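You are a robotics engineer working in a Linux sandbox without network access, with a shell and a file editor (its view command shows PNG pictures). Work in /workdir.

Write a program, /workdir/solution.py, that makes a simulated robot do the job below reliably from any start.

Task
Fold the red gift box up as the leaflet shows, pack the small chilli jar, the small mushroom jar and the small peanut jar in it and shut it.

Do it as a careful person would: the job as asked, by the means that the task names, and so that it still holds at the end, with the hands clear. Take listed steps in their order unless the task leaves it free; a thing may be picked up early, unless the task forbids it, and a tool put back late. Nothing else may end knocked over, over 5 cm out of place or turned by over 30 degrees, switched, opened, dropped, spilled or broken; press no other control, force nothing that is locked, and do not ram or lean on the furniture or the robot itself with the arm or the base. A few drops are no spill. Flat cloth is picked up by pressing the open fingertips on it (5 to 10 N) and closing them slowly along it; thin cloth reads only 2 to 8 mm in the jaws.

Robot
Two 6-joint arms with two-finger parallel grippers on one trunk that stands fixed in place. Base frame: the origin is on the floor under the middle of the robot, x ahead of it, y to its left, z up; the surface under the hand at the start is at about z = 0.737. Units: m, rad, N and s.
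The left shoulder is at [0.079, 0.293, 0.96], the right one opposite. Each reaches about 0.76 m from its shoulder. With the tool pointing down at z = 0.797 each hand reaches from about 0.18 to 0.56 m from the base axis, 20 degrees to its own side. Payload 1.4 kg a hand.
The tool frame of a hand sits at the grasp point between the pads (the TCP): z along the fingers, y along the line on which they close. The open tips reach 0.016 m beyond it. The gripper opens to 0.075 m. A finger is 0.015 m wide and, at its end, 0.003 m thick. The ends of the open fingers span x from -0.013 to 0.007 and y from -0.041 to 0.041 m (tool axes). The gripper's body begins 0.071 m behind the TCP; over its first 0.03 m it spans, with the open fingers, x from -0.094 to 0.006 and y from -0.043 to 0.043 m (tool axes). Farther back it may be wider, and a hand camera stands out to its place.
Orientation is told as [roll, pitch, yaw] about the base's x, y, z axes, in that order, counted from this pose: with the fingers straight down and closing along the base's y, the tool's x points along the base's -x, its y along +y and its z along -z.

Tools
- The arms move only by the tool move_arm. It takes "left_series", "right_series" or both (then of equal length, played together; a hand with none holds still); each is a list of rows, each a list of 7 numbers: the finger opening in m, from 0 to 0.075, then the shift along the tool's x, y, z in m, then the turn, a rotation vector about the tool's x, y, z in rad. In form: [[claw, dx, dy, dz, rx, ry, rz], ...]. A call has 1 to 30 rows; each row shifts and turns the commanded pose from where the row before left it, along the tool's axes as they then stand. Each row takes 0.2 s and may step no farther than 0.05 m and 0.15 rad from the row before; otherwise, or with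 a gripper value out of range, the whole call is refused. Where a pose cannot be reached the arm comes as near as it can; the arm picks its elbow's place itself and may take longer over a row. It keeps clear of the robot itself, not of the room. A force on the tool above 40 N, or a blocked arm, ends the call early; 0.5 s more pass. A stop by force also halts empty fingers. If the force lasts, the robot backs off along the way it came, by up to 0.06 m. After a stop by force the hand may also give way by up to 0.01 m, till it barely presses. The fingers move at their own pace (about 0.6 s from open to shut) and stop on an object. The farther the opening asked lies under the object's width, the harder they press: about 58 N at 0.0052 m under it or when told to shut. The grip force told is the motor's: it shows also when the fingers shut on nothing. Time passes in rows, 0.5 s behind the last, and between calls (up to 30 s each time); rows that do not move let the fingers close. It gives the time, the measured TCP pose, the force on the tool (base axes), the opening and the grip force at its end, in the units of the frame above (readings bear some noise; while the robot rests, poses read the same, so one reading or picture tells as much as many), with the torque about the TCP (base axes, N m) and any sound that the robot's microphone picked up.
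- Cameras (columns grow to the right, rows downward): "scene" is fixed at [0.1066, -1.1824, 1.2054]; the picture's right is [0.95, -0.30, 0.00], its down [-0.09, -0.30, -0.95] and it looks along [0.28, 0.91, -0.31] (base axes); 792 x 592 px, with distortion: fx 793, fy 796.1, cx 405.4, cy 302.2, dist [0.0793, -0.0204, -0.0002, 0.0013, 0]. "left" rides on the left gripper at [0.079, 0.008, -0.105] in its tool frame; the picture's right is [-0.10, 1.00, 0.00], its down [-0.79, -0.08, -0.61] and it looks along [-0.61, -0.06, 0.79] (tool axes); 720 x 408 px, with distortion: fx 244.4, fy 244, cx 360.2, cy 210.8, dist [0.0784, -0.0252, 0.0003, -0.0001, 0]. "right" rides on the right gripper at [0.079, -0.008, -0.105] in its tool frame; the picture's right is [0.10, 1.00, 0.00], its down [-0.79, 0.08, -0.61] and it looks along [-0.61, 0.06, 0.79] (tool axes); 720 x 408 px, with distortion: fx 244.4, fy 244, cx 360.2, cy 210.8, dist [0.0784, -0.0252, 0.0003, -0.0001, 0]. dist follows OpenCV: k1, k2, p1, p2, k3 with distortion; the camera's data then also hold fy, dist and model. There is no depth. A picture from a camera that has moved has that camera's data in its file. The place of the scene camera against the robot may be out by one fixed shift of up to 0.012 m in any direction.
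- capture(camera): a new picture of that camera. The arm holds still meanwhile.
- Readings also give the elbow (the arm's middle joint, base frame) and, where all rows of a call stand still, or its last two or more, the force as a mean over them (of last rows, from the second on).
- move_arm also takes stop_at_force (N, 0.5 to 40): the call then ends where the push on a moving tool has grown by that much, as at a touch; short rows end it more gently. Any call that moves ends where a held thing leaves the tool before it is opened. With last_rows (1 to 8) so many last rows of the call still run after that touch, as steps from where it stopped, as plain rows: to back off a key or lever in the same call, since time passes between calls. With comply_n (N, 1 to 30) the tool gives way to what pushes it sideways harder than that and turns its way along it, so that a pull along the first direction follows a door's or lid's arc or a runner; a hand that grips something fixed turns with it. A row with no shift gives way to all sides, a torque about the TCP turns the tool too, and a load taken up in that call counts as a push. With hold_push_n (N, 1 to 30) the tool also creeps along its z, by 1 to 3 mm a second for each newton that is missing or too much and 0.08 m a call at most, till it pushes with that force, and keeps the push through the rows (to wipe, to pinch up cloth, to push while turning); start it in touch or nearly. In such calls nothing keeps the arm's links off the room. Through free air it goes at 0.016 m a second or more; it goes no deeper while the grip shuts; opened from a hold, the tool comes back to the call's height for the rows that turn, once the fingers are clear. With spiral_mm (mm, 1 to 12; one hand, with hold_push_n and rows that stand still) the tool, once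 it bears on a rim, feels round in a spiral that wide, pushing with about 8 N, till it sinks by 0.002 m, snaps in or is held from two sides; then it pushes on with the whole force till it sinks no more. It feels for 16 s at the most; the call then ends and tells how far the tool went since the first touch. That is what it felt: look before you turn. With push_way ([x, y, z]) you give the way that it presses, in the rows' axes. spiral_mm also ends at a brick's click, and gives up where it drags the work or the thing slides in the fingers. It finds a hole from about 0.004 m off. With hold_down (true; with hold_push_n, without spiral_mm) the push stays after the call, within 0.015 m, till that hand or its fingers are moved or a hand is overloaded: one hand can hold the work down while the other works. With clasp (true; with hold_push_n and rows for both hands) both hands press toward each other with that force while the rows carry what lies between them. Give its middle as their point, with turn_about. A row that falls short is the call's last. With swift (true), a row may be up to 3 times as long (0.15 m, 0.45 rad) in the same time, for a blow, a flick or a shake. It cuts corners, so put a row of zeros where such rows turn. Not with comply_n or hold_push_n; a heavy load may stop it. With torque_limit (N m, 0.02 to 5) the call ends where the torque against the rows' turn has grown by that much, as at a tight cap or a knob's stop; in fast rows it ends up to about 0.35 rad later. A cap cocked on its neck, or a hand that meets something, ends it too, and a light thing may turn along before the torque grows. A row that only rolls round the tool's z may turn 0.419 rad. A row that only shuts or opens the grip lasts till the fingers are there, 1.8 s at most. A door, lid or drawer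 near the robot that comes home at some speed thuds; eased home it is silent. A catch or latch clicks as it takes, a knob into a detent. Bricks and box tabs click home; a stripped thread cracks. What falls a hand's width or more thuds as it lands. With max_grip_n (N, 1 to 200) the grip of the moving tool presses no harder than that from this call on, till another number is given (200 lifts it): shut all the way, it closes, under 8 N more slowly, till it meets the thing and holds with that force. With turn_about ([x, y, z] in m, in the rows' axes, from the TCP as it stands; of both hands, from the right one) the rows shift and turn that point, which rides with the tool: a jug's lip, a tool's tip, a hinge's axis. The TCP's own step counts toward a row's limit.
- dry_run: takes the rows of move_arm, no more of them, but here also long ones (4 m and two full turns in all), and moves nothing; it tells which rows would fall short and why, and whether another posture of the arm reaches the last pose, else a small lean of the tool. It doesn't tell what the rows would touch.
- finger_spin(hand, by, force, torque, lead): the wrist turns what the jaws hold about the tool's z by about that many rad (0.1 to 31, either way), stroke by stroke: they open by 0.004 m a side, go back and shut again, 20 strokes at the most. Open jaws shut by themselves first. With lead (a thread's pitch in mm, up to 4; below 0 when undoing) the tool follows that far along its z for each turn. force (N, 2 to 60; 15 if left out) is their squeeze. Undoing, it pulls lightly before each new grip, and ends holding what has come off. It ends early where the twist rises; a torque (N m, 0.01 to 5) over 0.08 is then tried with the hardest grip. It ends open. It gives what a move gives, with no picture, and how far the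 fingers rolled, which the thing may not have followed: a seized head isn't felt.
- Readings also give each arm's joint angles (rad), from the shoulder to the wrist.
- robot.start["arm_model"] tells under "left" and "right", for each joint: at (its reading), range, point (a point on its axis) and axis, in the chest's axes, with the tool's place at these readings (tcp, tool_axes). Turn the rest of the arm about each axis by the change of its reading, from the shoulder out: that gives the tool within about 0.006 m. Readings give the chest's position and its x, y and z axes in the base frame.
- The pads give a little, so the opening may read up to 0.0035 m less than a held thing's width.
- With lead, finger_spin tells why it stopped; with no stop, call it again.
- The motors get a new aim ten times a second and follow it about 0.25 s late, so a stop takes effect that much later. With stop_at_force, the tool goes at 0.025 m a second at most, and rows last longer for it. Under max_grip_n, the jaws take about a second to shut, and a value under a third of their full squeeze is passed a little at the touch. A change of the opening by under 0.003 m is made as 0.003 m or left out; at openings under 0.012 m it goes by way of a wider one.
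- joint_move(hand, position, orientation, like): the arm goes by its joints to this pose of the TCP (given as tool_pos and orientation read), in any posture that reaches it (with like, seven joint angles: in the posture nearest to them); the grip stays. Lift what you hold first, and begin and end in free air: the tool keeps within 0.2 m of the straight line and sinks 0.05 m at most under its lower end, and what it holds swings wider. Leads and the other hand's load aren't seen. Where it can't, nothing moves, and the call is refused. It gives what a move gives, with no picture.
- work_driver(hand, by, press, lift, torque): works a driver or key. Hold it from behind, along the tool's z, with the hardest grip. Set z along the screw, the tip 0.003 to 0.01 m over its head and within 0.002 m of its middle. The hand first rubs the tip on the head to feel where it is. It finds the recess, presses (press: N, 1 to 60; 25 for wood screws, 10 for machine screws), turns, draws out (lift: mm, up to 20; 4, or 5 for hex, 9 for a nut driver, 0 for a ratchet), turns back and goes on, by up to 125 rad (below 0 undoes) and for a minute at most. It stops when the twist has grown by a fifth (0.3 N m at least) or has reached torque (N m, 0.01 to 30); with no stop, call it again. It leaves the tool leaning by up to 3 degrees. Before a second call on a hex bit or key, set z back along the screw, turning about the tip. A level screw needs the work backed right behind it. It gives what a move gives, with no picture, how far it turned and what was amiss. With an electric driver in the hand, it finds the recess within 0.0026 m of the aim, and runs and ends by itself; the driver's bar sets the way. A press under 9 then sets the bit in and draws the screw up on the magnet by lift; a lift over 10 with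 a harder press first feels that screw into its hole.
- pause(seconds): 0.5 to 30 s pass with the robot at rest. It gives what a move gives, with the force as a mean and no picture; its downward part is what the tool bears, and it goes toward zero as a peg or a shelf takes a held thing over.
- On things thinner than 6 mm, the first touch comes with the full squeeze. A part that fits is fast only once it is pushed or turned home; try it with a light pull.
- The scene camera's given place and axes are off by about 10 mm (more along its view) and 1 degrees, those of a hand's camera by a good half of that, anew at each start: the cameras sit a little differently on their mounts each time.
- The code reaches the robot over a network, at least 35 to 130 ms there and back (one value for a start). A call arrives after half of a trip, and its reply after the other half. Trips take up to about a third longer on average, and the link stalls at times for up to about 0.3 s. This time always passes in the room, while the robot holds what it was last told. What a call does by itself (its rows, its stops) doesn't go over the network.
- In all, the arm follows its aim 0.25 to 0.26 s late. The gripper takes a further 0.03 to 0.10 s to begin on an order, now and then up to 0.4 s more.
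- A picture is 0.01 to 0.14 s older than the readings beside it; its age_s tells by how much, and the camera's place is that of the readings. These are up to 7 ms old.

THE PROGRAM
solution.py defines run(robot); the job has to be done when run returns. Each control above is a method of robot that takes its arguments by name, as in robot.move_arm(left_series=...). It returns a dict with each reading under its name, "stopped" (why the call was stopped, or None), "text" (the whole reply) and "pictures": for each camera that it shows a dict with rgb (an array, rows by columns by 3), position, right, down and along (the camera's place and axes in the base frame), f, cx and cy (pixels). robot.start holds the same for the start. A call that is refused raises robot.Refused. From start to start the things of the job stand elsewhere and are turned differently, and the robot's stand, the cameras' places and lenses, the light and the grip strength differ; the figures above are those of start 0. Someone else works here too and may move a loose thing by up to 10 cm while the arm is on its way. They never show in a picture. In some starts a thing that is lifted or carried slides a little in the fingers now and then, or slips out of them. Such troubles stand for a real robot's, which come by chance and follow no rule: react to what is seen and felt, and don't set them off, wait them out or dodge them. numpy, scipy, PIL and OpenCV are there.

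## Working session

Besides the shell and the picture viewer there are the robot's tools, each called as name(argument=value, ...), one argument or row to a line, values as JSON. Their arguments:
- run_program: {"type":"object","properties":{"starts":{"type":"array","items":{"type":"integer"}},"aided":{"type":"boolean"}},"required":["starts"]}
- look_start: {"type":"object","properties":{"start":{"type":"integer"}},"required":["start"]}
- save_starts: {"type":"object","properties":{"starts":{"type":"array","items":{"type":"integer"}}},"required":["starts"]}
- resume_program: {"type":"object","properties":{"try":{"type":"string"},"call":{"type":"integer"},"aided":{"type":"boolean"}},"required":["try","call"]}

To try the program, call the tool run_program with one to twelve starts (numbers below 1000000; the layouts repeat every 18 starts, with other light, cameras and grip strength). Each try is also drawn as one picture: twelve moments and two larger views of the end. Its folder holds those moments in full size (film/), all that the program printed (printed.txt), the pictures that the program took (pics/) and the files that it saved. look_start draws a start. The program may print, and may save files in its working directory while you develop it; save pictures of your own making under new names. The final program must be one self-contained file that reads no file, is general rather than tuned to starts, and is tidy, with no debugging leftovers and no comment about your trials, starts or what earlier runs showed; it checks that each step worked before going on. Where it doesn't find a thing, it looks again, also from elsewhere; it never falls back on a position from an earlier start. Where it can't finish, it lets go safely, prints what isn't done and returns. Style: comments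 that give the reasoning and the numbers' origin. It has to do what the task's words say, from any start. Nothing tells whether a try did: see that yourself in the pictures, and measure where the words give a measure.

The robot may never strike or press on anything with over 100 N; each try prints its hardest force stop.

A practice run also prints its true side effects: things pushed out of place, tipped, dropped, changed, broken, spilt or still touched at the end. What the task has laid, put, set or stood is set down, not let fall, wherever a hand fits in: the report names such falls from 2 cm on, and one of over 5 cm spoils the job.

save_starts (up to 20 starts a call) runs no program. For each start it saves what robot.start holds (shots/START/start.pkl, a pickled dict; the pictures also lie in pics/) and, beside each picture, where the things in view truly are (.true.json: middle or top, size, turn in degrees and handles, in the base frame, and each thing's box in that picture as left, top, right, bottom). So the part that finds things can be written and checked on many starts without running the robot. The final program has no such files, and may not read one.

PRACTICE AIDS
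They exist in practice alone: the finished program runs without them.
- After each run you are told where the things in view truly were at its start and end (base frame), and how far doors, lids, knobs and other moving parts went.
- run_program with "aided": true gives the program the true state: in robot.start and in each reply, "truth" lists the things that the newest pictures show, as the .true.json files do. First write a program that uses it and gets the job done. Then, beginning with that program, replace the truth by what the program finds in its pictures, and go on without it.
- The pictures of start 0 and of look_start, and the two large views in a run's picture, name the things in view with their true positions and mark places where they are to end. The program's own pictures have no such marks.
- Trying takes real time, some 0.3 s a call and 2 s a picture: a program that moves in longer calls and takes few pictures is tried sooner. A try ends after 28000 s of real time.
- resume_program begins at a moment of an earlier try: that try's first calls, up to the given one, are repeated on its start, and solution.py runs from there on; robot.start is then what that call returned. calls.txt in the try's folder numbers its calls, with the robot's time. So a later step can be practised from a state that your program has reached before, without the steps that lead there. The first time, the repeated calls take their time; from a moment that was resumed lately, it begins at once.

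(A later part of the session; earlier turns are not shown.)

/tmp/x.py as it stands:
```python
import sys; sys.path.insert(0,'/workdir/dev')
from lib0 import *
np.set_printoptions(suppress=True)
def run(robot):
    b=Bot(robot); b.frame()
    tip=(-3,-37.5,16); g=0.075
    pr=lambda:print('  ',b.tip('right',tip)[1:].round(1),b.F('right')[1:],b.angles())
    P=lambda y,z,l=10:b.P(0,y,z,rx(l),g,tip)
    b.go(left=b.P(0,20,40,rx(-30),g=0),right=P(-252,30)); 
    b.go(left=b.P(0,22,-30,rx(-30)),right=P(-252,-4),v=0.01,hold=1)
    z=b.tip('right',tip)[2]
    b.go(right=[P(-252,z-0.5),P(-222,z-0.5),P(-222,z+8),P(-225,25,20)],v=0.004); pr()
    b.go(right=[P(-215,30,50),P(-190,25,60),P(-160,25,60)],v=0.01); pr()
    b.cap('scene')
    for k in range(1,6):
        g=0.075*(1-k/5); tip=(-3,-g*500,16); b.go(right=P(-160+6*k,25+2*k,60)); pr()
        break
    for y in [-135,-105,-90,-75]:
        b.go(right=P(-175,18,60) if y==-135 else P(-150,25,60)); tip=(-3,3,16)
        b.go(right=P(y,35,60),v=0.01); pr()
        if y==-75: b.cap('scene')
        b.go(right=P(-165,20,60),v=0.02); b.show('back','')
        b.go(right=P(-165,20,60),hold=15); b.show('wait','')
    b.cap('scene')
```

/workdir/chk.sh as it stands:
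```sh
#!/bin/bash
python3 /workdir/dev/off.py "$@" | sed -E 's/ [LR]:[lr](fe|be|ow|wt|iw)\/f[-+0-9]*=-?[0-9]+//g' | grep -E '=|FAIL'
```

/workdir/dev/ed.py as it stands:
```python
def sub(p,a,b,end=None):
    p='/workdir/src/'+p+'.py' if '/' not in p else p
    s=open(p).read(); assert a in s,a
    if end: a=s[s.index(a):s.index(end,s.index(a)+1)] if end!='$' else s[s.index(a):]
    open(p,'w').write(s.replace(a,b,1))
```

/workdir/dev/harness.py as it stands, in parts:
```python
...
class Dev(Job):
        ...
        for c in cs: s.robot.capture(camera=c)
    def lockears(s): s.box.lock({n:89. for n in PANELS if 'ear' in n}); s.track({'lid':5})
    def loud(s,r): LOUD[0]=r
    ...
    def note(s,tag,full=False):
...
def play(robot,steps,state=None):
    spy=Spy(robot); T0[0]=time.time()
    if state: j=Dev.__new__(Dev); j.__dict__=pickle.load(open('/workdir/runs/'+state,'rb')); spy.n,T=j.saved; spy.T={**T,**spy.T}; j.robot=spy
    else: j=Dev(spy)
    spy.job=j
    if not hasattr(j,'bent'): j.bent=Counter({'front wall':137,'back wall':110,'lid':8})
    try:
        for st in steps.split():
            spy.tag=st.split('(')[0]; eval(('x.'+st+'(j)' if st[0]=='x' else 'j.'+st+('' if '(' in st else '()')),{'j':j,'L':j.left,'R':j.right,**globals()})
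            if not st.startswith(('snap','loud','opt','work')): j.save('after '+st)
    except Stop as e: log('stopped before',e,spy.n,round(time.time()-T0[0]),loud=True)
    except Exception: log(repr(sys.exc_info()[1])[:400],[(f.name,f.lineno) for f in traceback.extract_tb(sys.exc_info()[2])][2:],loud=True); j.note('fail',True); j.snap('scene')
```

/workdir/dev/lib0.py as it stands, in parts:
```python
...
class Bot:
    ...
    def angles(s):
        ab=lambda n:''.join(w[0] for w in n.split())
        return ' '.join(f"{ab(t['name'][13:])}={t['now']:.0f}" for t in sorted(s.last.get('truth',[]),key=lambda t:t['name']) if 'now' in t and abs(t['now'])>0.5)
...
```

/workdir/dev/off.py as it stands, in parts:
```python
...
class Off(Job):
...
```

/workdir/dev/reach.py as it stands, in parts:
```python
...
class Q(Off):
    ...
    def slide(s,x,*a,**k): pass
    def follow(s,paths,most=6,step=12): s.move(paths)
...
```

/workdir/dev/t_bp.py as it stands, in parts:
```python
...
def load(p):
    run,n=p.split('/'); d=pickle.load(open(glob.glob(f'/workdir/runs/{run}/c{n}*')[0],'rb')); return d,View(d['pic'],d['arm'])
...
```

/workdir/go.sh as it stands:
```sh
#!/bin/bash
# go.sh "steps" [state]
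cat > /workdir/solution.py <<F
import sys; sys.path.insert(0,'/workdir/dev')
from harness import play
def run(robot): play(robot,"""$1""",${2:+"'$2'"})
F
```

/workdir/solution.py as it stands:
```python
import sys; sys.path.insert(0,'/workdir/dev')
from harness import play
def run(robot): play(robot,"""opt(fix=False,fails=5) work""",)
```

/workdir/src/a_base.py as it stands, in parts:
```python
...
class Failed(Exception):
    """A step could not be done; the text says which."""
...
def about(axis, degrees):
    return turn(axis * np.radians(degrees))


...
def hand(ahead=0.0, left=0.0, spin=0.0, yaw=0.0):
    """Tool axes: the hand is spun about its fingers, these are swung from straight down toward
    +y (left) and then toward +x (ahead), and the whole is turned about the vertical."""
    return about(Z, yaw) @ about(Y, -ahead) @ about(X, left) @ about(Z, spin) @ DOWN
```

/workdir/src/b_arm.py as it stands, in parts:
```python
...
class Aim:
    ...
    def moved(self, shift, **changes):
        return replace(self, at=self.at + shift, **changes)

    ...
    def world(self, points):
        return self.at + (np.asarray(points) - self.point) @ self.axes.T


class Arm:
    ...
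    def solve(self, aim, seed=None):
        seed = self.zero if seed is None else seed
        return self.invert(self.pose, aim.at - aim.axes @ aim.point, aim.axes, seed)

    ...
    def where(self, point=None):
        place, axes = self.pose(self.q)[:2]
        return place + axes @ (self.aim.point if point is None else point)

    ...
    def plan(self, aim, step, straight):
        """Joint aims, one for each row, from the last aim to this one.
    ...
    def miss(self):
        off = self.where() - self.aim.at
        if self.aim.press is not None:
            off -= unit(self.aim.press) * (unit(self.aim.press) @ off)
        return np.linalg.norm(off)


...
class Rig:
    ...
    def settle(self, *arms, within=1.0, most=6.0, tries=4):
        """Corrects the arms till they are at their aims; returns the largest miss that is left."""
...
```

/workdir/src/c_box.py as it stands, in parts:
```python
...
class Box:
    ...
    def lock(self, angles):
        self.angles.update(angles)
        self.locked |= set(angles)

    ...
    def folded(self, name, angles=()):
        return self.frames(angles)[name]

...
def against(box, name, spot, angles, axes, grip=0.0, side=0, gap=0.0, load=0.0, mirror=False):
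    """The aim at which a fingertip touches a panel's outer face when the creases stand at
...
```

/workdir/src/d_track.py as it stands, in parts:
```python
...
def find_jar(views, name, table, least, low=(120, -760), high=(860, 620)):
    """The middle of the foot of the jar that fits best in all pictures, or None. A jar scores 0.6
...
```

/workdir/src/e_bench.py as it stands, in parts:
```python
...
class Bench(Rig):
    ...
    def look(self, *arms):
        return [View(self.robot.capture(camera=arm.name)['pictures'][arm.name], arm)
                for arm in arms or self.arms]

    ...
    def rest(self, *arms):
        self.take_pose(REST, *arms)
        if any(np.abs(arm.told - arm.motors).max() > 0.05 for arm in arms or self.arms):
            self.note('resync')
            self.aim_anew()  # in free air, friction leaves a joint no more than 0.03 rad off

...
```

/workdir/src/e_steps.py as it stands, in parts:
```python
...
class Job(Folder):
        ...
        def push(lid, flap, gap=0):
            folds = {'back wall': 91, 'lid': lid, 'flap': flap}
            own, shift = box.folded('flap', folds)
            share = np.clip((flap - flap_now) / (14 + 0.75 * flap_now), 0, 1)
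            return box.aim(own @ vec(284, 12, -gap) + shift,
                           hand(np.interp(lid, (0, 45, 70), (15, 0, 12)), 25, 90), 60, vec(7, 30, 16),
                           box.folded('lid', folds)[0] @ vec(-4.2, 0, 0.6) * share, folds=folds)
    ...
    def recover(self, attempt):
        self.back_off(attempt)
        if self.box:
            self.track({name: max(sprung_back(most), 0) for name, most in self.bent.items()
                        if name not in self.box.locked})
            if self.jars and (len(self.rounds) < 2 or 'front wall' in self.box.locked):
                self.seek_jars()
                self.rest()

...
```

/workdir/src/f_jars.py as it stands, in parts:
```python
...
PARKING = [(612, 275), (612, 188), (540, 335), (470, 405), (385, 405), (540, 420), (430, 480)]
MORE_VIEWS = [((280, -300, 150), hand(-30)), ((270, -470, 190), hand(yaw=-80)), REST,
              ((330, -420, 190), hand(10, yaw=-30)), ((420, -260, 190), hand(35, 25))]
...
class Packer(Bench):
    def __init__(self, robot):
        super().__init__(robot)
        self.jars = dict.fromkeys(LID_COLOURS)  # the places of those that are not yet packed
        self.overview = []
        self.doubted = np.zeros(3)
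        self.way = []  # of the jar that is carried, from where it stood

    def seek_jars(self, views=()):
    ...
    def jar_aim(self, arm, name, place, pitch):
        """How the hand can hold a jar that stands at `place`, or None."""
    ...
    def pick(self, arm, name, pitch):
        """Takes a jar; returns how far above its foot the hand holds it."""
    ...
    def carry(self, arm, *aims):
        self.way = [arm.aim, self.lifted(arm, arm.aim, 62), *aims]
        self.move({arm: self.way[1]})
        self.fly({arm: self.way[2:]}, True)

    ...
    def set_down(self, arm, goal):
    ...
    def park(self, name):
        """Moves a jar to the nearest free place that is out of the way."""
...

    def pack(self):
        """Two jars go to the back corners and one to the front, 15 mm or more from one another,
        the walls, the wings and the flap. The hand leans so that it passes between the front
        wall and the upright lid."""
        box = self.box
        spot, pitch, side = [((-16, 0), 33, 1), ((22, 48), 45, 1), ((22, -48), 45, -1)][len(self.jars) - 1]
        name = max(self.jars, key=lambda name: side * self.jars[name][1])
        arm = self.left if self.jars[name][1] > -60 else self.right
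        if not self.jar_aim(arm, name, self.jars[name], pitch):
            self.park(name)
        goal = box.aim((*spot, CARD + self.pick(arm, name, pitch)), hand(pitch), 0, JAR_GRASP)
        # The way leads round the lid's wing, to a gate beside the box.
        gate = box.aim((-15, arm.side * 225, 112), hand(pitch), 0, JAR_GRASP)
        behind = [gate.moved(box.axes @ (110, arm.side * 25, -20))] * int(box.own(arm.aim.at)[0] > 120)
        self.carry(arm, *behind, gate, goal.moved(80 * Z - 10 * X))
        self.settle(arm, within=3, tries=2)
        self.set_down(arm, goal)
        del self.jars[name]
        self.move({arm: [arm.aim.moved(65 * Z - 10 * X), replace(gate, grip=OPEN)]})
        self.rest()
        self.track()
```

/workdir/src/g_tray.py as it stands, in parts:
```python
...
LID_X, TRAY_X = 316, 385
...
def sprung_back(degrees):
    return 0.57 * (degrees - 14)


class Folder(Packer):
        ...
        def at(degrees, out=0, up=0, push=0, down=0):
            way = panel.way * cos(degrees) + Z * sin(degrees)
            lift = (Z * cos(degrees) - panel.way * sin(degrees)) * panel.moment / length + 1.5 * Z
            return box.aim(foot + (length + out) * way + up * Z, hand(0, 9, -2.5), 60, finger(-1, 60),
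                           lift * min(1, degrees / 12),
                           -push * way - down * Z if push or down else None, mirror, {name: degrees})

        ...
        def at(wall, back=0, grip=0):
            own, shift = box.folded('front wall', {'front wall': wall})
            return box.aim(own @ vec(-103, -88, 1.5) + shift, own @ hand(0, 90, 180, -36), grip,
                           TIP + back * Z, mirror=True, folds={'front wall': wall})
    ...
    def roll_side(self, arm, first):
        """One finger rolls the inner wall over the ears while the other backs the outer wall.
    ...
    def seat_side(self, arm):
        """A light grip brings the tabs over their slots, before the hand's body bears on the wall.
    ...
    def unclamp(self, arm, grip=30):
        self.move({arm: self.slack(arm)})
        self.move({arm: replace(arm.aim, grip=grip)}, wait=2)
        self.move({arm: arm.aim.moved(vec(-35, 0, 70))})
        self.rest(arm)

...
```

```bash
cd /workdir && sed -n 520,524p runs/092_start28/calls.txt | cut -c1-250; cat > dev/t_r.py <<'E'
import sys,pickle; sys.path[:0]=['/workdir/src','/workdir/dev']
from e_steps import *
np.set_printoptions(suppress=True,precision=1,linewidth=200)
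class D(Job):
    def move(s,aims,step=30,straight=True,wait=0,**o):
        for arm,w in aims.items():
            for aim in w if isinstance(w,list) else [w]:
                e=arm.solve(aim,arm.goal if straight else None)[1]
                p=arm.plan(aim,step,straight); arm.q=arm.motors=arm.goal; arm.grip=arm.width=aim.grip
                print(arm.name[0],aim.at,round(e,1),np.degrees(arm.goal),np.degrees(arm.told-arm.goal),len(p))
    def track(s,*a): raise SystemExit
    def pinch(s,*a): raise SystemExit
j=D.__new__(D); j.__dict__=pickle.load(open('/workdir/runs/'+sys.argv[1],'rb')); exec(sys.argv[2])
E
python3 dev/t_r.py 092_start28/s520.pkl "print(j.box.origin,j.box.angles['lid'],j.box.angles['flap']); j.tuck()"; python3 dev/t_r.py 092_start29/s155.pkl "j.box.origin[:2]=410,4; j.box.yaw=3; j.box.angles['front wall']=57; j.flip_front()"
```

```text
520 784.5 s capture
521 789.6 s move_arm
522 792.3 s move_arm
523 792.5 s capture
524 793.3 s joint_move
[410.3   3.2 747.1] -5.5483040356374795 48.56250831923196
r [ 476.8 -134.8  982.1] 0.0 [ 18.5  29.9  62.7  63.8  72.6 -73.5] [0. 0. 0. 0. 0. 0.] 9
r [476.8  15.2 982.1] 3.0 [ 35.1  58.   13.4  79.7  79.3 -57.5] [0. 0. 0. 0. 0. 0.] 8
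r [458.1  15.2 964. ] 0.0 [ 36.4  44.2  43.6  63.8  79.8 -56.4] [0. 0. 0. 0. 0. 0.] 5
r [417.9  15.2 935.8] 0.0 [ 38.9  34.6  65.7  52.3  79.8 -53.5] [ 0.   0.9  0.7  1.   0.3 -0. ] 5
r [385.1  15.2 915.6] 0.0 [ 40.2  32.8  72.6  50.9  77.  -50.9] [-0.2  0.8  0.5 -0.2  1.  -0.3] 4
r [356.6  15.3 882.1] 0.0 [ 40.9  33.5  79.3  47.8  73.3 -48.8] [-0.4  0.6  0.2 -1.6  1.8 -0.6] 5
l [321.4  87.5 844. ] 0.0 [ 14.8 -29.1 167.  -10.2  46.4 -69.6] [0. 0. 0. 0. 0. 0.] 11
l [321.4  87.5 770.3] 5.4 [ 14.4   6.  173.9 -50.2  45.7 -70.8] [0. 0. 0. 0. 0. 0.] 6
l [321.4  87.5 770.3] 0.0 [ 22.8  22.3 171.9 -70.5  52.5 -63. ] [0. 0. 0. 0. 0. 0.] 3
l [321.4  87.5 770.3] 0.0 [ 28.8  32.  166.3 -77.   57.4 -58.7] [0. 0. 0. 0. 0. 0.] 3
```

```bash
cd /workdir && python3 - <<'E'
import sys; sys.path.insert(0,'dev')
from ed import sub
sub('b_arm','''        self.points = (np''','''        self.limits[0, 2] = 0.45  # at 0.23 the elbow is straight, and the arm no longer follows
        self.points = (np''')
sub('g_tray','self.slide(TRAY_X, within=25)','self.slide(TRAY_X, within=20)')
sub('g_tray','''                    at(86, 27, 46, 22, 55)):''','''                    at(86, 27, 46, 22, 62)):''')
sub('g_tray','''np.interp(outer, (45, 90), (52, 24)))''','''np.interp(outer, (45, 90), (52, 32)))''')
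sub('g_tray',"'right outer wall', (5, -152)","'right outer wall', (5, -155)")
sub('g_tray','''        def at(top, inner, lean, load, out=50):''','''        def at(top, inner, lean, load, out=50, grip=None):
            folds = {'right outer wall': 90, 'right wall top': top, 'right inner wall': inner}
            own, shift = box.folded('right inner wall', folds)
            _, y, z = own @ vec(0, -175.1 - out, 0) + shift - (0, -104.8, 67)
            snug = min(y / cos(lean) if lean > 0 else y * cos(lean) + z * sin(lean), 58)
            return against(box, 'right inner wall', (5, -175.1 - out), folds, about(X, lean) @ hand(35),
                           grip or snug, 1, 0, load, arm.side > 0)
        # At first the hand is open wider, so that the outer finger comes down beside the wall.
        stages = [at(60, 10, 20, 2, 48, 68), at(88, 12, 18, 2, 48, 68), at(88, 12, 18, 2, 48),
                  at(92, 35, 8, 1), at(94, 52, -6, 0), at(94, 64, -14, 0)]
        for aim in stages[0 if first else 2:]:
            self.follow({arm: [aim]}, 2)
            self.note('roll %.1f %.1f' % (aim.grip, arm.width))
            if arm.miss() > 17:
                raise Failed(f'the hand caught on the {arm.name} wall')
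''','''        self.move({arm: [at(90, 73''')
sub('g_tray','''        first = bool(box.angles''','''        for retries in (2, 1, 0):
            first = box.angles[arm.name + ' outer wall'] < 25
            try:
                (self.raise_side if first else self.raise_side_again)(arm)
                self.roll_side(arm, first)
                self.seat_side(arm)
                break
            except Failed:
                if not retries:
                    raise
                self.back_off(0, arm)
                self.track(self.sprung(lambda name: name.startswith(arm.name)), arm)
''','''        box.lock({f'{arm.name} {part}''')
sub('g_tray','''        for squeeze, force in ((6''','''        for squeeze, force in ((6''')
sub('g_tray','''        """One finger rolls the inner wall over the ears while the other backs the outer wall.
        Toward the end the hand leans inward, so that the inner finger rises as it closes and
        keeps the tabs from jamming on the floor."""
        box = self.box
''','''        """One finger rolls the inner wall over the ears while the other backs the outer wall.
        Toward the end the hand leans inward, so that the inner finger rises as it closes and
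        keeps the tabs from jamming on the floor."""
        box, self.heard = self.box, ''
''')
sub('g_tray','''        self.unclamp(arm, OPEN)
        raise Failed''','''        self.unclamp(arm, OPEN)
        raise Failed''')
sub('g_tray','''        raise Failed('the back wall does not stand upright')''','''        if not 83 < box.angles['back wall'] < 90:
            raise Failed('the back wall does not stand upright')''')
sub('e_bench','''    def back_off(self, attempt):''','''    def sprung(self, wanted=bool):
        """The angles to which creases spring back once nothing holds them."""
        return {name: max(sprung_back(most), 0) for name, most in self.bent.items()
                if name not in self.box.locked and wanted(name)}

    def back_off(self, attempt, *arms):''')
sub('e_bench','arms = sorted(self.arms, key','arms = sorted(arms or self.arms, key')
sub('e_bench','''else away})
        self.rest()''','''else away})
        self.rest(*arms)''')
sub('g_tray','''def sprung_back(degrees):
    return 0.57 * (degrees - 14)


''','')
sub('c_box','''def swapped(angles''','''def sprung_back(degrees):
    """Where a crease comes to rest after it was bent so far; fitted to bends of 15 to 163."""
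    return 0.57 * (degrees - 14)


def swapped(angles''')
sub('e_steps','''            self.track({name: max(sprung_back(most), 0) for name, most in self.bent.items()
                        if name not in self.box.locked})''','''            self.track(self.sprung())''')
sub('e_steps','''            return box.aim(own @ vec(284, 12, -gap)''','''            # From 51 degrees on the rear finger bears on the lid, and takes part of the push.
            load = vec(np.interp(lid, (51, 61), (-4.2, -3)), 0, np.interp(lid, (51, 61), (0.6, 3.8)))
            return box.aim(own @ vec(284, 12, -gap) + shift,
                           hand(np.interp(lid, (0, 45, 70), (15, 0, 12)) + gap / 4, 25, 90), 60,
                           vec(7, 30, 16), box.folded('lid', folds)[0] @ load * share, folds=folds)
''','''        self.fly({arm: push(lid_now''')
E
sed -n 255,275p src/g_tray.py >/dev/null; python3 dev/reach.py "" 40; ./chk.sh "_draw_back _draw_front fold_side(R) left_side" X=385 fw=61 bw=35 be=89 fe=89; ./chk.sh "tuck" X=410 fw=89 bw=89 be=89 fe=89 ow=90 wt=90 iw=90 lw=90 f=50 l=-5; ls dev
```

```text
raise_back:92 lift_by_ear:82 2 0 (7, 'r', 'J3', (303, -118, 777), (263, 3, -3))
raise_front:149 flip_front:165 2 1 (10, 'r', 'J4', (408, -154, 809), (443, -7, 4))
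flip_front:160 hop:83 1 0 (4, 'l', 'J3', (320, 72, 770), (408, -11, 3))
crease_flap:95 5 2 (9, 'r', 'J4', (489, -62, 955), (418, 2, 7))
crease_flap:106 6 1 (15, 'r', 'J6', (467, -82, 952), (408, -17, 8))
take_pose:34 24 3 (12, 'l', 'J4', (280, 300, 890), (300, 0, 0))
pry:39 {'rwt': 0} L:plat/cam=37 L:fw/rail=2 L:lfe/rail=-2
press_home:348  R:plat/cam=35
press_home:350  R:rfe/rail=3 R:row/rail=-2 R:rwt/rail=-2 R:riw/rail=-2
unclamp:384 {'fw': 97, 'lfe': 90} L:lfe/rail=4
roll_side:319 {'low': 90, 'lwt': 94, 'liw': 64} arms/j5/j5=43
press_home:348  L:plat/cam=35
press_home:350  L:lfe/rail=-1 L:low/rail=-2 L:lwt/rail=-2 L:liw/rail=-2
press_home:348  R:plat/cam=30
press_home:350  R:rfe/rail=-1 R:row/rail=-2 R:rwt/rail=-2 R:riw/rail=-2
unclamp:384  R:row/rail=4 R:rwt/rail=4 R:riw/rail=4
unclamp:383  L:lfe/rail=-1 L:low/rail=-2 L:lwt/rail=-2 L:liw/rail=-2
unclamp:384  L:low/rail=4 L:lwt/rail=4 L:liw/rail=4
tuck:126 {'bw': 91, 'l': -5, 'f': 50} R:f/f+-0=2
tuck:134 {'bw': 91, 'l': 47, 'f': 97} L:lbe/rail=2 L:low/rail=1
tuck:142  L:lbe/rail=1 L:llw/rail=3 R:fw/f+-4=3 R:l/f-34=-6 R:f/f+24=-5
tuck:144  R:l/f-47=-10 R:f/rail=0
tuck:144  R:l/f-59=-12 R:f/f-74=-6
press_lid:156  R:f/rail=-8
press_lid:158  L:bw/f78=-0 L:l/f78=-0 L:llw/f79=2
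__pycache__
chk.py
common.py
ed.py
errs.pkl
errs.py
fit0.py
fit1.py
fit2.py
fit3.py
fit4.py
fit5.py
geo.py
harness.py
jev.py
jfit.py
jfit2.py
jprof.py
jset.py
jshow.py
kin.py
lg.sh
lib0.py
off.py
p.py
reach.py
sheet.py
t.py
t2.py
t_1.py
t_bp.py
t_c28.py
t_cal.py
t_cov.py
t_ev.py
t_j.py
t_j2.py
t_j3.py
t_j4.py
t_jar.py
t_jc.py
t_lay.py
t_pl.py
t_r.py
t_sh.py
t_sv.py
t_top.py
t_trk.py
v.py
x.py
```

```bash
cd /workdir && cat src/d_see.py && cat dev/x.py | head -30
```

```text
from c_box import *
# ------------------------------------------------------------------------------------------
# Seeing the flat blank, and finding the arms' errors by it
# ------------------------------------------------------------------------------------------


class View:
    """A picture with the place that it was taken from."""

    def __init__(self, picture, arm=None):
        self.rgb, self.arm = picture['rgb'], arm
        self.focal, self.middle = vec(picture['f'], picture['fy']), vec(picture['cx'], picture['cy'])
        self.distortion = picture['dist']
        self.q = arm.q if arm else None
        self.camera = self.camera_with(arm.errors) if arm else camera_of(picture)

    @cached_property
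    def colours(self):
        """The picture as shares of the table's colour, which takes out the light's own."""
        rgb = cv2.GaussianBlur(self.rgb.astype(np.float32), (0, 0), 0.8)
        pale = (rgb.min(-1) > 0.55 * rgb.max(-1)) & (rgb[..., 1] > 0.6 * np.percentile(rgb[..., 1], 90))
        return rgb / (np.median(rgb[pale], 0) if pale.any() else 160)

    def mount_with(self, errors):
        return self.arm.mount[0] + errors[12:15], turn(errors[15:18]) @ self.arm.mount[1]

    def camera_with(self, errors):
        place, axes = self.arm.pose(self.q, errors)[:2]
        centre, view = self.mount_with(errors)
        return place + axes @ centre, axes @ view

    def project(self, points, camera=None):
        """The points' pixels, and which of them lie in the picture."""
        centre, axes = camera or self.camera
        own = (points - centre) @ axes
        x, y = (own[..., i] / np.maximum(own[..., 2], 1.0) for i in (0, 1))
        k1, k2, p1, p2, k3 = self.distortion
        square = np.minimum(x * x + y * y, 2.8)  # farther out the lens model folds back
        gain = 1 + square * (k1 + square * (k2 + square * k3))
        pixels = np.stack([x * gain + 2 * p1 * x * y + p2 * (square + 2 * x * x),
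                           y * gain + 2 * p2 * x * y + p1 * (square + 2 * y * y)], -1)
        pixels = pixels * self.focal + self.middle
        within = np.all((pixels > 4) & (pixels < np.array(self.rgb.shape[1::-1]) - 5), -1)
        return pixels, within & (own[..., 2] > 20) & (square < 2.8)


def sample(image, pixels):
    return map_coordinates(image, [pixels[..., 1], pixels[..., 0]], order=1, mode='nearest')


def redness(rgb):
    """Above 0.4 on the card under any light, below 0.2 on the table and the fingers."""
    rgb = cv2.GaussianBlur(rgb.astype(np.float32), (0, 0), 0.8)
    return (rgb[..., 0] - rgb[..., 1]) / (rgb[..., 0] + 15)


def search_blank(view, table):
    """The rough place of the flat blank: its shape is slid and turned over the picture as seen
    from above. Dark pixels are the robot's, and count neither for nor against."""
    cell, reach = 8.0, 42
    xs, ys = np.arange(-250, 950, cell), np.arange(-700, 700, cell)
    ground = np.stack(np.broadcast_arrays(xs[None], ys[:, None], table + CARD), -1)
    pixels, within = view.project(ground)
    red = sample(redness(view.rgb), pixels) > 0.35
    bright = sample(view.rgb[..., 1], pixels) > 90
    votes = (within * (1.0 * red - (bright & ~red))).astype(np.float32)
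    best = (-np.inf,)
    for yaw in range(-60, 61, 4):
        shape = np.zeros((2 * reach + 1,) * 2, np.float32)
        for corners in [FLOOR] + [panel.corners for panel in PANELS.values()]:
            cells = corners @ about(Z, yaw)[:2, :2].T / cell + reach
            cv2.fillPoly(shape, [np.round(cells).astype(np.int32)], 1.0)
        shape = 2 * shape - cv2.dilate(shape, np.ones((5, 5)))
        _, score, _, (i, j) = cv2.minMaxLoc(cv2.matchTemplate(votes, shape, cv2.TM_CCORR))
        best = max(best, (score, xs[i + reach], ys[j + reach], yaw))
    return Box(best[1], best[2], table, best[3])


def sight_blank(view, box):
    """Fits the blank's outline to the picture's edges, beginning where `box` lies.

    Returns the camera's place and axes in the box's frame with the weights that say how well
    they are known, or None if the outline does not fit."""
    centre, axes = box.own(view.camera[0]), box.axes.T @ view.camera[1]
    rgb = cv2.GaussianBlur(view.rgb.astype(np.float32), (0, 0), 0.8)
    red, green = rgb[..., 0] - rgb[..., 1], rgb[..., 1]
    along = np.cross(OUTLINE_NORMALS, Z)
    for reach in (24, 16, 10, 6, 4, 3, 3):  # pixels to either side of the outline
        pixels, found = view.project(OUTLINE, (centre, axes))
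        normals = unit(view.project(OUTLINE + along, (centre, axes))[0] - pixels)[:, ::-1] * (1, -1)
        offsets = np.arange(-reach - 5, reach + 5.1, 0.5)
        lines = pixels[:, None] + normals[:, None] * offsets[:, None]
        reds, greens = sample(red, lines), sample(green, lines)
        # An edge of the blank is a drop in red with the bright table beyond it.
        drop = ((reds[:, 8:-12] - reds[:, 12:-8]) * (greens[:, 20:] > 80)
                * (reds[:, 20:] < 0.45 * reds[:, :-20]))
        peak, index = drop[:, 1:-1].argmax(1) + 1, np.arange(len(drop))
        a, b, c = (drop[index, peak + k] for k in (-1, 0, 1))
        found &= b > 25
        fine = np.clip(0.25 * (a - c) / np.minimum(a - 2 * b + c, -1e-6), -0.5, 0.5)
        edges = pixels + normals * (offsets[peak + 10] + fine)[:, None]

        def misses(change):
            camera = centre + change[:3], turn(change[3:]) @ axes
            return ((edges - view.project(OUTLINE, camera)[0]) * normals).sum(1) * found

        for width in (reach, reach / 5, reach / 5, reach / 5):
            miss = misses(np.zeros(6))
            jacobian = np.stack([(miss - misses(d)) / 1e-4 for d in np.eye(6) * 1e-4], 1)
            weighted = jacobian.T / (1 + (miss / width) ** 2)
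            known = weighted @ jacobian + np.diag([20.0 ** -2] * 3 + [0.1 ** -2] * 3)
            change = np.linalg.solve(known, weighted @ miss)
            centre, axes = centre + change[:3], turn(change[3:]) @ axes
    good = found & (np.abs(miss) < 1.0)
    if good.sum() < 70 or good.sum() < 0.8 * found.sum():
        return None
    # The joints' play adds 0.5 mm and 1.5 mrad to what the picture leaves open.
    spread = np.linalg.inv(known) + np.diag([0.5] * 3 + [0.0015] * 3) ** 2
    return centre, axes, np.linalg.cholesky(np.linalg.inv(spread)).T


def fingertip_pixels(views):
    """The ends of the open fingers: they stay dark in the red channel while all else changes."""
    (left, top), zoom = np.round(views[0].middle - (110, 60)).astype(int), 4
    patch = np.percentile([view.rgb[top:top + 90, left:left + 220, 0] for view in views], 75, 0)
    patch = cv2.resize(patch.astype(np.float32), None, fx=zoom, fy=zoom,
                       interpolation=cv2.INTER_CUBIC)
    tips = []
    for first in (0, 110 * zoom):
        half = patch[:, first:first + 110 * zoom]
        dark = half < np.percentile(half, [3, 60]).mean()
        _, labels, stats, _ = cv2.connectedComponentsWithStats(dark.astype(np.uint8))
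        rows, columns = np.nonzero(labels == 1 + stats[1:, cv2.CC_STAT_AREA].argmax())
        end = rows < rows.min() + 10
        tips.append((vec(columns[end].mean() + first, rows[end].mean()) + 0.5) / zoom - 0.5)
    return np.array(tips) + (left, top)


# The points of the open fingers that fingertip_pixels marks, in the tool frame.
FINGERTIPS = np.array([(5.7, -39.1, 13.6), (5.7, 39.1, 13.6)])


def calibrate(arms, rounds):
    """Finds the arms' errors, the table's height and the blank's place in each round of
    sightings. A round is a list of (view, sighting), taken while the blank lay still.

    Returns the blank of the last round and the misfit of that round's worst picture but one, in
    standard deviations."""
    tips = {}
    for arm in arms:
        views = [view for sights in rounds for view, _ in sights if view.arm is arm]
        tips[arm] = views[0], fingertip_pixels(views)
    count = len(ERROR_SIZES)
    guess = [arm.errors / ERROR_SIZES for arm in arms] + [[TABLE_GUESS]]
    for (view, (centre, axes, _)), *_ in rounds:
        frame = view.camera[1] @ axes.T
        guess.append([*(view.camera[0] - frame @ centre)[:2],
                      np.degrees(np.arctan2(frame[1, 0], frame[0, 0]))])

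    def unpack(values):
        errors = dict(zip(arms, values[:2 * count].reshape(2, count) * ERROR_SIZES))
        places = values[2 * count + 1:].reshape(-1, 3)
        return errors, [Box(x, y, values[2 * count], yaw) for x, y, yaw in places]

    def misfits(values):
        errors, boxes = unpack(values)
        parts = [values[:2 * count]]
        for arm, (view, pixels) in tips.items():
            off = view.project(FINGERTIPS, view.mount_with(errors[arm]))[0] - pixels
            parts.append(off.ravel() / 0.3)
        for box, sights in zip(boxes, rounds):
            for view, (centre, axes, weights) in sights:
                place, frame = view.camera_with(errors[view.arm])
                parts.append(weights @ np.r_[centre - box.own(place),
                                             turn_vector(axes @ frame.T @ box.axes)])
        return np.concatenate(parts)

    fit = least_squares(misfits, np.concatenate(guess), max_nfev=5)
    fit = least_squares(misfits, fit.x, loss='soft_l1', f_scale=2, max_nfev=4)  # an edge may be mistaken
    errors, boxes = unpack(fit.x)
    for arm in arms:
        arm.errors = errors[arm]
    return boxes[-1], np.sort(np.abs(fit.fun[-6 * len(rounds[-1]):]).reshape(-1, 6).max(1))[-2]
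from e_steps import *
import pickle,re
def xprobe(j):
    O=[]; seen=[]
    for l in open('/workdir/out/tight.txt'):
        n,*q=l.split(); q=np.array(q,float); a=getattr(j,n)
        if any(m==n and np.abs(q-p).max()<.08 for m,p in seen): continue
        seen.append((n,q))
        p0,A0=a.chain(a.told)[:2]; p,A=a.chain(q)[:2]; s=p+12*X
        rows=[np.r_[.0,A0.T@(s+30*X+40*Z-p0)/1e3,turn_vector(A0.T@A)].tolist(),np.r_[0,A.T@(-30*X-40*Z)/1e3,0,0,0].tolist()]+[np.r_[0,A.T@(-2.5*X)/1e3,0,0,0].tolist()]*28
        r=j.robot.dry_run(**{n+'_series':rows}); O.append((n,q,r['text']))
    pickle.dump((O,j.arms),open('probe.pkl','wb')); print(len(O),O[0][2][:300])
```

```bash
cd /workdir && cat src/d_track.py
```

```text
from d_see import *
# ------------------------------------------------------------------------------------------
# Seeing the half-folded box: its model is drawn into the pictures and changed till it fits
# ------------------------------------------------------------------------------------------

SHAPES = [FLOOR] + [panel.corners for panel in PANELS.values()]
SHEETS = [np.c_[shape, np.full(len(shape), CARD / 2)] for shape in SHAPES]
STARTS = np.cumsum([0] + [len(shape) for shape in SHAPES])
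EDGE, FIRM, FLAT, THIN = 4, 3, 0.2, 0.03


def solid(box):
    """The corners of the floor and of all panels in the room, and each one's normal."""
    frames = box.frames().values()
    corners = np.vstack([sheet @ axes.T + shift for sheet, (axes, shift) in zip(SHEETS, frames)])
    return box.world(corners), np.array([axes[:, 2] for axes, _ in frames]) @ box.axes.T


def in_front(shape, depth=10):
    """The part of a polygon, given in a camera's axes, that lies before that camera."""
    if shape[:, 2].min() > depth:
        return shape
    kept = []
    for a, b in zip(shape, np.roll(shape, -1, 0)):
        if a[2] > depth:
            kept.append(a)
        if (a[2] > depth) != (b[2] > depth):
            kept.append(a + (b - a) * (depth - a[2]) / (b[2] - a[2]))
    return np.array(kept)


class Evidence:
    """What a picture says about where card and its edges are."""

    def __init__(self, view):
        self.view = view
        lens = np.array([[view.focal[0], 0, view.middle[0]], [0, view.focal[1], view.middle[1]], Z])
        red, green, blue = cv2.split(cv2.undistort(view.colours, lens, np.array(view.distortion)))
        rich = (red - np.minimum(green, blue)) / (red + 0.08)  # also on the lid's yellow print
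        # 1 on card, -1 on the table, 0 on the robot, which is dark and may hide either.
        card = np.clip((rich - 0.42) / 0.12, -1, 1)
        self.card = card * np.clip(red / 0.1 - np.where(card > 0, 1, 3.5), 0, 1).astype(np.float32)
        slopes = np.hypot(*[[cv2.filter2D(image, -1, kernel, anchor=(1, 1))
                             for kernel in (np.outer((1, 2, 1), (-1, 1)) / 4, np.outer((-1, 1), (1, 2, 1)) / 4)]
                            for image in (np.log(red + 0.15), rich)])
        size = np.hypot(*slopes)
        # An edge counts in full from 3 % a pixel on; one that the picture lacks counts against.
        sharp = slopes * size / (cv2.dilate(size, np.ones((5, 5))) ** 2 + THIN ** 2)
        self.edges = (sharp - FLAT) * cv2.dilate(np.maximum(self.card, 0), np.ones((5, 5)))

    def draw(self, corners, normals, labels):
        centre, axes = self.view.camera
        levels = (corners[STARTS[:-1]] * normals).sum(1)
        facing = np.sign(normals @ centre - levels)
        own = (corners + np.repeat(normals * facing[:, None], np.diff(STARTS), 0) * CARD / 2 - centre) @ axes
        # A panel can hide another only if it stands out before that one's plane, and that one
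        # reaches behind its own.
        heights = (corners @ normals.T - levels) * facing
        hides = ((np.maximum.reduceat(heights, STARTS[:-1]) > 1)
                 & (np.minimum.reduceat(heights, STARTS[:-1]) < -1).T)
        image, left = np.zeros(self.card.shape, np.uint8), np.ones(len(SHAPES))
        for _ in SHAPES:
            i = np.argmin(hides @ left - 99 * left)
            left[i] = 0
            shape = in_front(own[STARTS[i]:STARTS[i + 1]])
            if len(shape):
                pixels = shape[:, :2] / shape[:, 2:] * self.view.focal + self.view.middle
                cv2.fillPoly(image, [np.round(pixels * 16).astype(np.int32)], labels[i], shift=4)
        return image

    def support(self, image):
        """In pixels: the drawing is to lie on card, and its lines on edges."""
        x, y, wide, high = cv2.boundingRect(image)
        part = slice(max(y - 1, 0), y + high + 2), slice(max(x - 1, 0), x + wide + 2)
        image, card, across, down = (layer[part] for layer in (image, self.card, *self.edges))

        def total(values, where):
            return cv2.mean(values, where.view(np.uint8))[0] * np.count_nonzero(where)
        lines = total(across[:, 1:], image[:, 1:] != image[:, :-1]) + total(down[1:], image[1:] != image[:-1])
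        return total(card, image > 0) + EDGE * lines

    def rim_votes(self, image):
        """For the pixels 3 or 4 inside and outside the drawing's outline: 1 if right, -1 if wrong."""
        core, inner, outer, halo = (change(image, np.ones((size, size))) > 0 for change, size in (
            (cv2.erode, 9), (cv2.erode, 5), (cv2.dilate, 5), (cv2.dilate, 9)))
        return np.r_[self.card[inner & ~core], -self.card[halo & ~outer]]


class Fit:
    """Moves a box and bends its creases till it fits the pictures. The creases in `loose` are
    tried at all angles, those that are folded near theirs."""

    def __init__(self, views, box, loose):
        self.pictures, self.box = [Evidence(view) for view in views], box
        self.names = [name for name in PANELS if (name in loose or box.angles[name]) and name not in box.locked]
        labels = {None: 1}  # panels that lie in one plane are drawn as one
        for name, panel in PANELS.items():
            labels[name] = len(labels) + 1 if name in self.names or name in box.locked else labels[panel.parent]
        self.labels = list(labels.values())
        self.before, self.expected = (np.r_[box.origin[:2], box.yaw, [angles[name] for name in self.names]]
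                                      for angles in (box.angles, {**box.angles, **loose}))
        self.loose = [3 + i for i, name in enumerate(self.names) if name in loose]
        self.firmness = np.r_[0, 0, 0, [15 if name in loose else 50 * FIRM for name in self.names]]

    def shape(self, values):
        self.box.origin[:2], self.box.yaw = values[:2], values[2]
        self.box.angles.update(zip(self.names, values[3:]))
        return solid(self.box)

    def drawings(self, values):
        shape = self.shape(values)
        return [(picture, picture.draw(*shape, self.labels)) for picture in self.pictures]

    def rated(self, values):
        # What the pictures leave open stays as it was expected.
        support = sum(picture.support(image) for picture, image in self.drawings(values))
        return support - self.firmness @ np.log1p((values - self.expected) ** 2 / 50), list(values)

    def moves(self, values):
        """Changes worth a pixel each: of one value alone, and with the later ones making up for it."""
        def pixels(values):
            corners = self.shape(values)[0]
            return np.ravel([picture.view.project(corners)[0] for picture in self.pictures])
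        alone = np.eye(len(values))
        slopes = np.array([pixels(values + change) for change in alone]) - pixels(values)
        moves = np.vstack([alone, np.linalg.cholesky(np.linalg.inv(slopes @ slopes.T + alone)).T])
        return moves / np.maximum(np.abs(moves @ slopes).max(1, keepdims=True), 0.4)

    def climb(self, best, sizes, count=None):
        """Takes the first `count` moves, in steps of these sizes, for as long as the fit gains."""
        moves = self.moves(best[1])[:count]
        for size in sizes:
            before = -np.inf
            while best[0] > before + 10:
                before = best[0]
                for move in moves * size:
                    best = max(best, self.rated(best[1] + move), self.rated(best[1] - move))
        return best

    def sweep(self, best):
        for i in self.loose:
            best = max(best, *(self.rated(np.r_[best[1][:i], angle, best[1][i + 1:]]) for angle in range(-8, 97, 4)))
        return self.climb(best, (6, 3, 1.5))

    def run(self, wide=False):
        """With `wide` the box is sought all round. Returns the share of its outline that is wrong."""
        starts = [self.rated(self.expected)]
        if np.abs(self.before - self.expected).max() > 20:
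            starts.append(self.rated(self.before))
        if wide:
            places = product(range(-125, 126, 25), range(-125, 126, 25), range(-36, 37, 12))
            starts += sorted(self.rated(self.expected + np.r_[place, [0] * len(self.names)]) for place in places)[-3:]
        best = max([self.climb(starts[0], (3, 1.5))] + [self.sweep(self.climb(start, (12, 4), 3)) for start in starts])
        best = self.climb(self.sweep(best), (1, 0.5))
        votes = np.concatenate([picture.rim_votes(image) for picture, image in self.drawings(best[1])])
        return ((votes < -0.5).sum() + 20) / ((np.abs(votes) > 0.5).sum() + 20)


# ------------------------------------------------------------------------------------------
# Seeing the jars
# ------------------------------------------------------------------------------------------

JAR_RADIUS, JAR_HEIGHT = 23.0, 39.0
LID_COLOURS = {  # of the colours that View has set off against the table's
    'chilli': lambda r, g, b: (r - g > 0.45 * r) & (r > 0.3),
    'mushroom': lambda r, g, b: g - r > 0.05 * g + 0.01,
    'peanut': lambda r, g, b: (r - b > 0.38 * r) & (g > 0.68 * r) & (r > 0.5),
}


def ground(low, high, z, cell):
    xs, ys = np.arange(low[0], high[0], cell), np.arange(low[1], high[1], cell)
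    return np.stack(np.broadcast_arrays(xs[:, None], ys[None], z), -1)


# Half rings round a jar: radius, height, 1 if on the camera's side, and what the lid's colour and
# paleness count there. The lamps' glare can whiten the top of the lid, but not its skirt.
JAR_RINGS = [(27, 42, -1, -0.5, 0.1),  # behind the lid
             (18, 39, -1, 0.35, 0.2),  # its top
             (21, 33, 1, 0.5, -0.4),  # its skirt
             (26, 15, 1, -0.6, 0.55),  # the label
             (22, 3, 1, 0, -0.8),  # the dark glass under it
             (32, 0, 1, 0, 0.35)]  # the table


def find_jar(views, name, table, least, low=(120, -760), high=(860, 620)):
    """The middle of the foot of the jar that fits best in all pictures, or None. A jar scores 0.6
    to 1.1, a corner of the red blank up to 0.45."""
    cell = 3.0
    offsets = ground((-36, -36), (37, 37), 0, cell)[..., :2]
    low, high, total, weights = np.subtract(low, 36), np.add(high, 36), 0, 0
    for view in views:
        lid = LID_COLOURS[name](*cv2.split(view.colours))
        unhidden = lid | (view.colours.max(-1) > 0.35)  # by the dark fingers
        layers = np.dstack([lid, np.minimum(view.colours[..., 2] / 0.6, 1), unhidden]).astype(np.float32)
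        score, seen = 0, 1
        for radius, height, side, *worths in JAR_RINGS:
            points = ground(low, high, table + height, cell)
            pixels, within = view.project(points)
            masks = cv2.remap(layers, pixels.astype(np.float32), None, cv2.INTER_LINEAR) * within[..., None]
            ring = np.clip(1.4 - np.abs(np.linalg.norm(offsets, axis=-1) - radius) / 2.5, 0, 1)
            kernels = np.dstack([unit(offsets), np.ones(ring.shape)]) * (ring / ring.sum())[..., None]
            toward = side * unit((view.camera[0] - points) * (1, 1, 0)) + Z
            means = sum(cv2.filter2D(masks, -1, kernels[..., i]) * toward[..., i, None] for i in range(3))
            score, seen = score + means[..., :2] @ worths, seen * (means[..., 2] if height > 5 else 1)
        weight = seen * (300 / np.linalg.norm(points - view.camera[0], axis=-1)) ** 2
        total, weights = total + weight * score, weights + weight
    score, points = (total / (weights + 0.1))[12:-12, 12:-12], points[12:-12, 12:-12]
    find_jar.score = score
    if score.max() < least:
        return None
    top = points[np.unravel_index(score.argmax(), score.shape)]
    share = np.maximum(score - score.max() + 0.1, 0) * (np.linalg.norm(points - top, axis=-1) < 20)
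    return vec(*(points * share[..., None]).sum((0, 1))[:2] / share.sum(), table)


def is_bare(views, place):
    """Whether some picture shows nothing but plain table for 40 mm round a place."""
    points = ground(place - 40, place + 41, place[2], 4.0)
    for view in views:
        pixels, within = view.project(points)
        colours = cv2.remap(view.colours, pixels.astype(np.float32), None, cv2.INTER_LINEAR)
        steps = [np.abs(np.diff(np.log(colours.mean(-1) + 0.01), axis=i)).max() for i in (0, 1)]
        if within.all() and colours.min() > 0.5 and np.ptp(colours, axis=-1).max() < 0.2 and max(steps) < 0.08:
            return True
    return False
```

```bash
cd /workdir && python3 - <<'E'
import sys; sys.path.insert(0,'dev')
from ed import sub
sub('f_jars','''    def pack(self):''','''    def gate(self, arm, axes, grip=0):
        """Beside the box, on the way in and out that leads round the lid's wing."""
        return Aim(self.box.world((-15, arm.side * 225, 112)), axes, grip, JAR_GRASP)

    def pack(self):
        box = self.box
        spot, pitch, side = BERTHS[len(self.jars) - 1]
        name = max(self.jars, key=lambda name: side * self.jars[name][1])
        arm = self.left if self.jars[name][1] > -60 else self.right
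        if not self.jar_aim(arm, name, self.jars[name], pitch):
            self.park(name)
        goal = box.aim((*spot, CARD + self.pick(arm, name, pitch)), hand(pitch), 0, JAR_GRASP)
        gate, self.carried = self.gate(arm, goal.axes), name
        behind = [gate.moved(box.axes @ (110, arm.side * 25, -20))] * int(box.own(arm.aim.at)[0] > 120)
        self.carry(arm, *behind, gate, goal.moved(80 * Z - 10 * X))
        self.stow(arm, goal)

    def stow(self, arm, goal):
        self.settle(arm, within=3, tries=2)
        self.set_down(arm, goal)
        del self.jars[self.carried]
        self.move({arm: [arm.aim.moved(65 * Z - 10 * X), self.gate(arm, goal.axes, OPEN)]})
        self.rest()
        self.track()

    def retake(self):
        """If the jar that was last carried has slipped into the box, stands it at its place there."""
        box, arm = self.box, self.right
        self.hop({arm: box.aim((-15, -50, 110), hand(10, 0, 90), OPEN)}, 150)
        place = find_jar(self.look(arm), self.carried, box.origin[2] + CARD, 0.55,
                         box.origin[:2] - (42, 78), box.origin[:2] + (43, 79))
        self.rest()
        if place is None:
            return False
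        spot, pitch, _ = BERTHS[len(self.jars) - 1]
        pitch = min(pitch, np.interp(box.own(place)[0], (-16, 22), (33, 45)))
        hold = Aim(place + 27 * Z, box.axes @ hand(pitch), 62, JAR_GRASP)
        self.fly({arm: self.gate(arm, hold.axes, 62)})
        self.follow({arm: [hold.moved(80 * Z - 10 * X), hold.moved(35 * Z), hold]}, step=25)
        self.move({arm: replace(hold, grip=0)}, wait=3)
        self.stow(arm, box.aim((*spot, box.own(arm.where())[2]), hand(pitch), 0, JAR_GRASP))
        return True
''','$')
sub('f_jars','''        self.way = []  # of the jar that is carried, from where it stood
''','''        self.carried = None  # the jar that was last on its way to the box
        self.way = []  # of the jar in the hand, from where it stood
''')
sub('f_jars','''MORE_VIEWS =''','''# The jars' places in the box, last first, 15 mm or more from one another, the walls, the wings and
# the flap; how far the hand leans to pass between front wall and lid; the side to take the jar from.
BERTHS = [((-16, 0), 33, 1), ((22, 48), 45, 1), ((22, -48), 45, -1)]
MORE_VIEWS =''')
sub('e_steps','''            if self.jars and (len''','''            if self.carried in self.jars and self.retake():
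                return
            if self.jars and (len''')
sub('/workdir/dev/harness.py',"    if not hasattr(j,'bent')","    if not hasattr(j,'carried'): j.carried=None\n    if not hasattr(j,'bent')")
sub('/workdir/dev/harness.py',"    def lockears","""    def stow(s,arm,goal):
        if OPT.get('drop'):
            OPT['drop']-=1
            if OPT['drop']%2: s.move({arm:arm.aim.moved(vec(-8,arm.side*10,0))}); s.move({arm:replace(arm.aim,grip=60)},wait=2); s.move({arm:replace(arm.aim,grip=0)},wait=2)
        super().stow(arm,goal)
    def lockears""")
E
grep == runs/092_start29/log.txt | sed -n 12,16p; ./go.sh "opt(stop='wings',fix=False,fails=5,drop=6) work" 092_start29/s455.pkl
```

```text
455 == pack the jars t=1208/644 fw=89 bw=89 low=90 lwt=90 liw=89 rwt=91 riw=88
473 == pack the jars t=1242/670
492 == pack the jars t=1279/697
510 == bend the wings t=1310/722
521 == fold the left wing in t=1362/746 llw=48 rlw=48 box(0,0,0,0,0)
```

```bash
cd /workdir && ./go.sh "opt(fix=False,fails=6,drop=6*os.getcwd().endswith('19')) work" && python3 - <<'E'
import sys; sys.path.insert(0,'/workdir/dev')
from off import *
import f_jars
j=Off(390,dict(fw=89,bw=89,be=89,fe=89,ow=90,wt=90,iw=90)); j.carried='chilli'; f_jars.find_jar=lambda *a:j.box.world((10,-50,3)); j.retake(); j.carried='peanut';f_jars.find_jar=lambda *a:j.box.world((20,50,3)); j.retake()
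E
```

```text
retake:165  R:f/f-71=-8
retake:168  R:l/f-58=-1 R:f/f-70=-7
retake:175  R:rwt/f-28=3 R:riw/f-28=3
retake:175  R:rwt/f-65=-9 R:riw/f-65=-9 R:row/f-72=-3 R:rfe/f-64=-4 R:rbe/f-35=5
retake:176  R:rwt/rail=5 R:riw/rail=5
retake:165  R:f/f-71=-8
retake:168  R:l/f-58=-1 R:f/f-70=-7
retake:175  R:lwt/f+29=3 R:liw/f+29=3
retake:175  R:lwt/f+68=-9 R:liw/f+68=-9 R:low/f+75=-3 R:lfe/f+61=-3 R:lbe/f+41=3
retake:176  R:lwt/rail=3 R:liw/rail=3
set_down:106  R:lwt/rail=4 R:liw/rail=4
```

```bash
cd /workdir && python3 - <<'E'
import sys; sys.path.insert(0,'/workdir/dev')
from ed import sub
sub('f_jars',"box.aim((-15, -50, 110), hand(10, 0, 90), OPEN)","box.aim((-22, -50, 110), hand(12, 0, 90), 50)")
sub('f_jars',"np.interp(box.own(place)[0], (-16, 22), (33, 45))","np.interp(box.own(place)[0], (0, 22), (33, 40))")
sub('f_jars',"hand(pitch), 62, JAR","hand(pitch), 60, JAR")
sub('f_jars',"hold.axes, 62)","hold.axes, 60)")
from off import *
import f_jars
j=Off(390,dict(fw=89,bw=89,be=89,fe=89,ow=90,wt=90,iw=90)); j.carried='chilli'; f_jars.find_jar=lambda *a:j.box.world((10,-50,3)); j.retake(); j.carried='peanut';f_jars.find_jar=lambda *a:j.box.world((20,50,3)); j.retake()
E
```

```text
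retake:168  R:l/f-58=5 R:f/f-75=-2
retake:175  R:rwt/f-26=4 R:riw/f-27=4
retake:175  R:rwt/f-63=-7 R:riw/f-63=-7 R:row/f-67=-2 R:rfe/f-59=-2
set_down:105  R:l/f65=-1 R:rlw/rail=5
set_down:105  R:rlw/rail=4
set_down:110  R:l/f64=-1
stow:158  R:l/f-68=1
retake:168  R:l/f-58=5 R:f/f-75=-2
retake:175  R:lwt/f+28=4 R:liw/f+28=4
retake:175  R:lwt/f+66=-8 R:liw/f+66=-8 R:low/f+70=-2 R:lfe/f+57=-1 R:lbe/f+41=4
set_down:105  R:l/f65=4
set_down:110  R:l/f64=4
```

```bash
cd /workdir && sed -i 's/box.aim((-22, -50, 110), hand(12, 0, 90), 50)/box.aim((-25, -50, 110), hand(12, 0, 90), 35)/' src/f_jars.py && cat solution.py
```

```text
import sys; sys.path.insert(0,'/workdir/dev')
from harness import play
def run(robot): play(robot,"""opt(fix=False,fails=6,drop=6*os.getcwd().endswith('19')) work""",)
```

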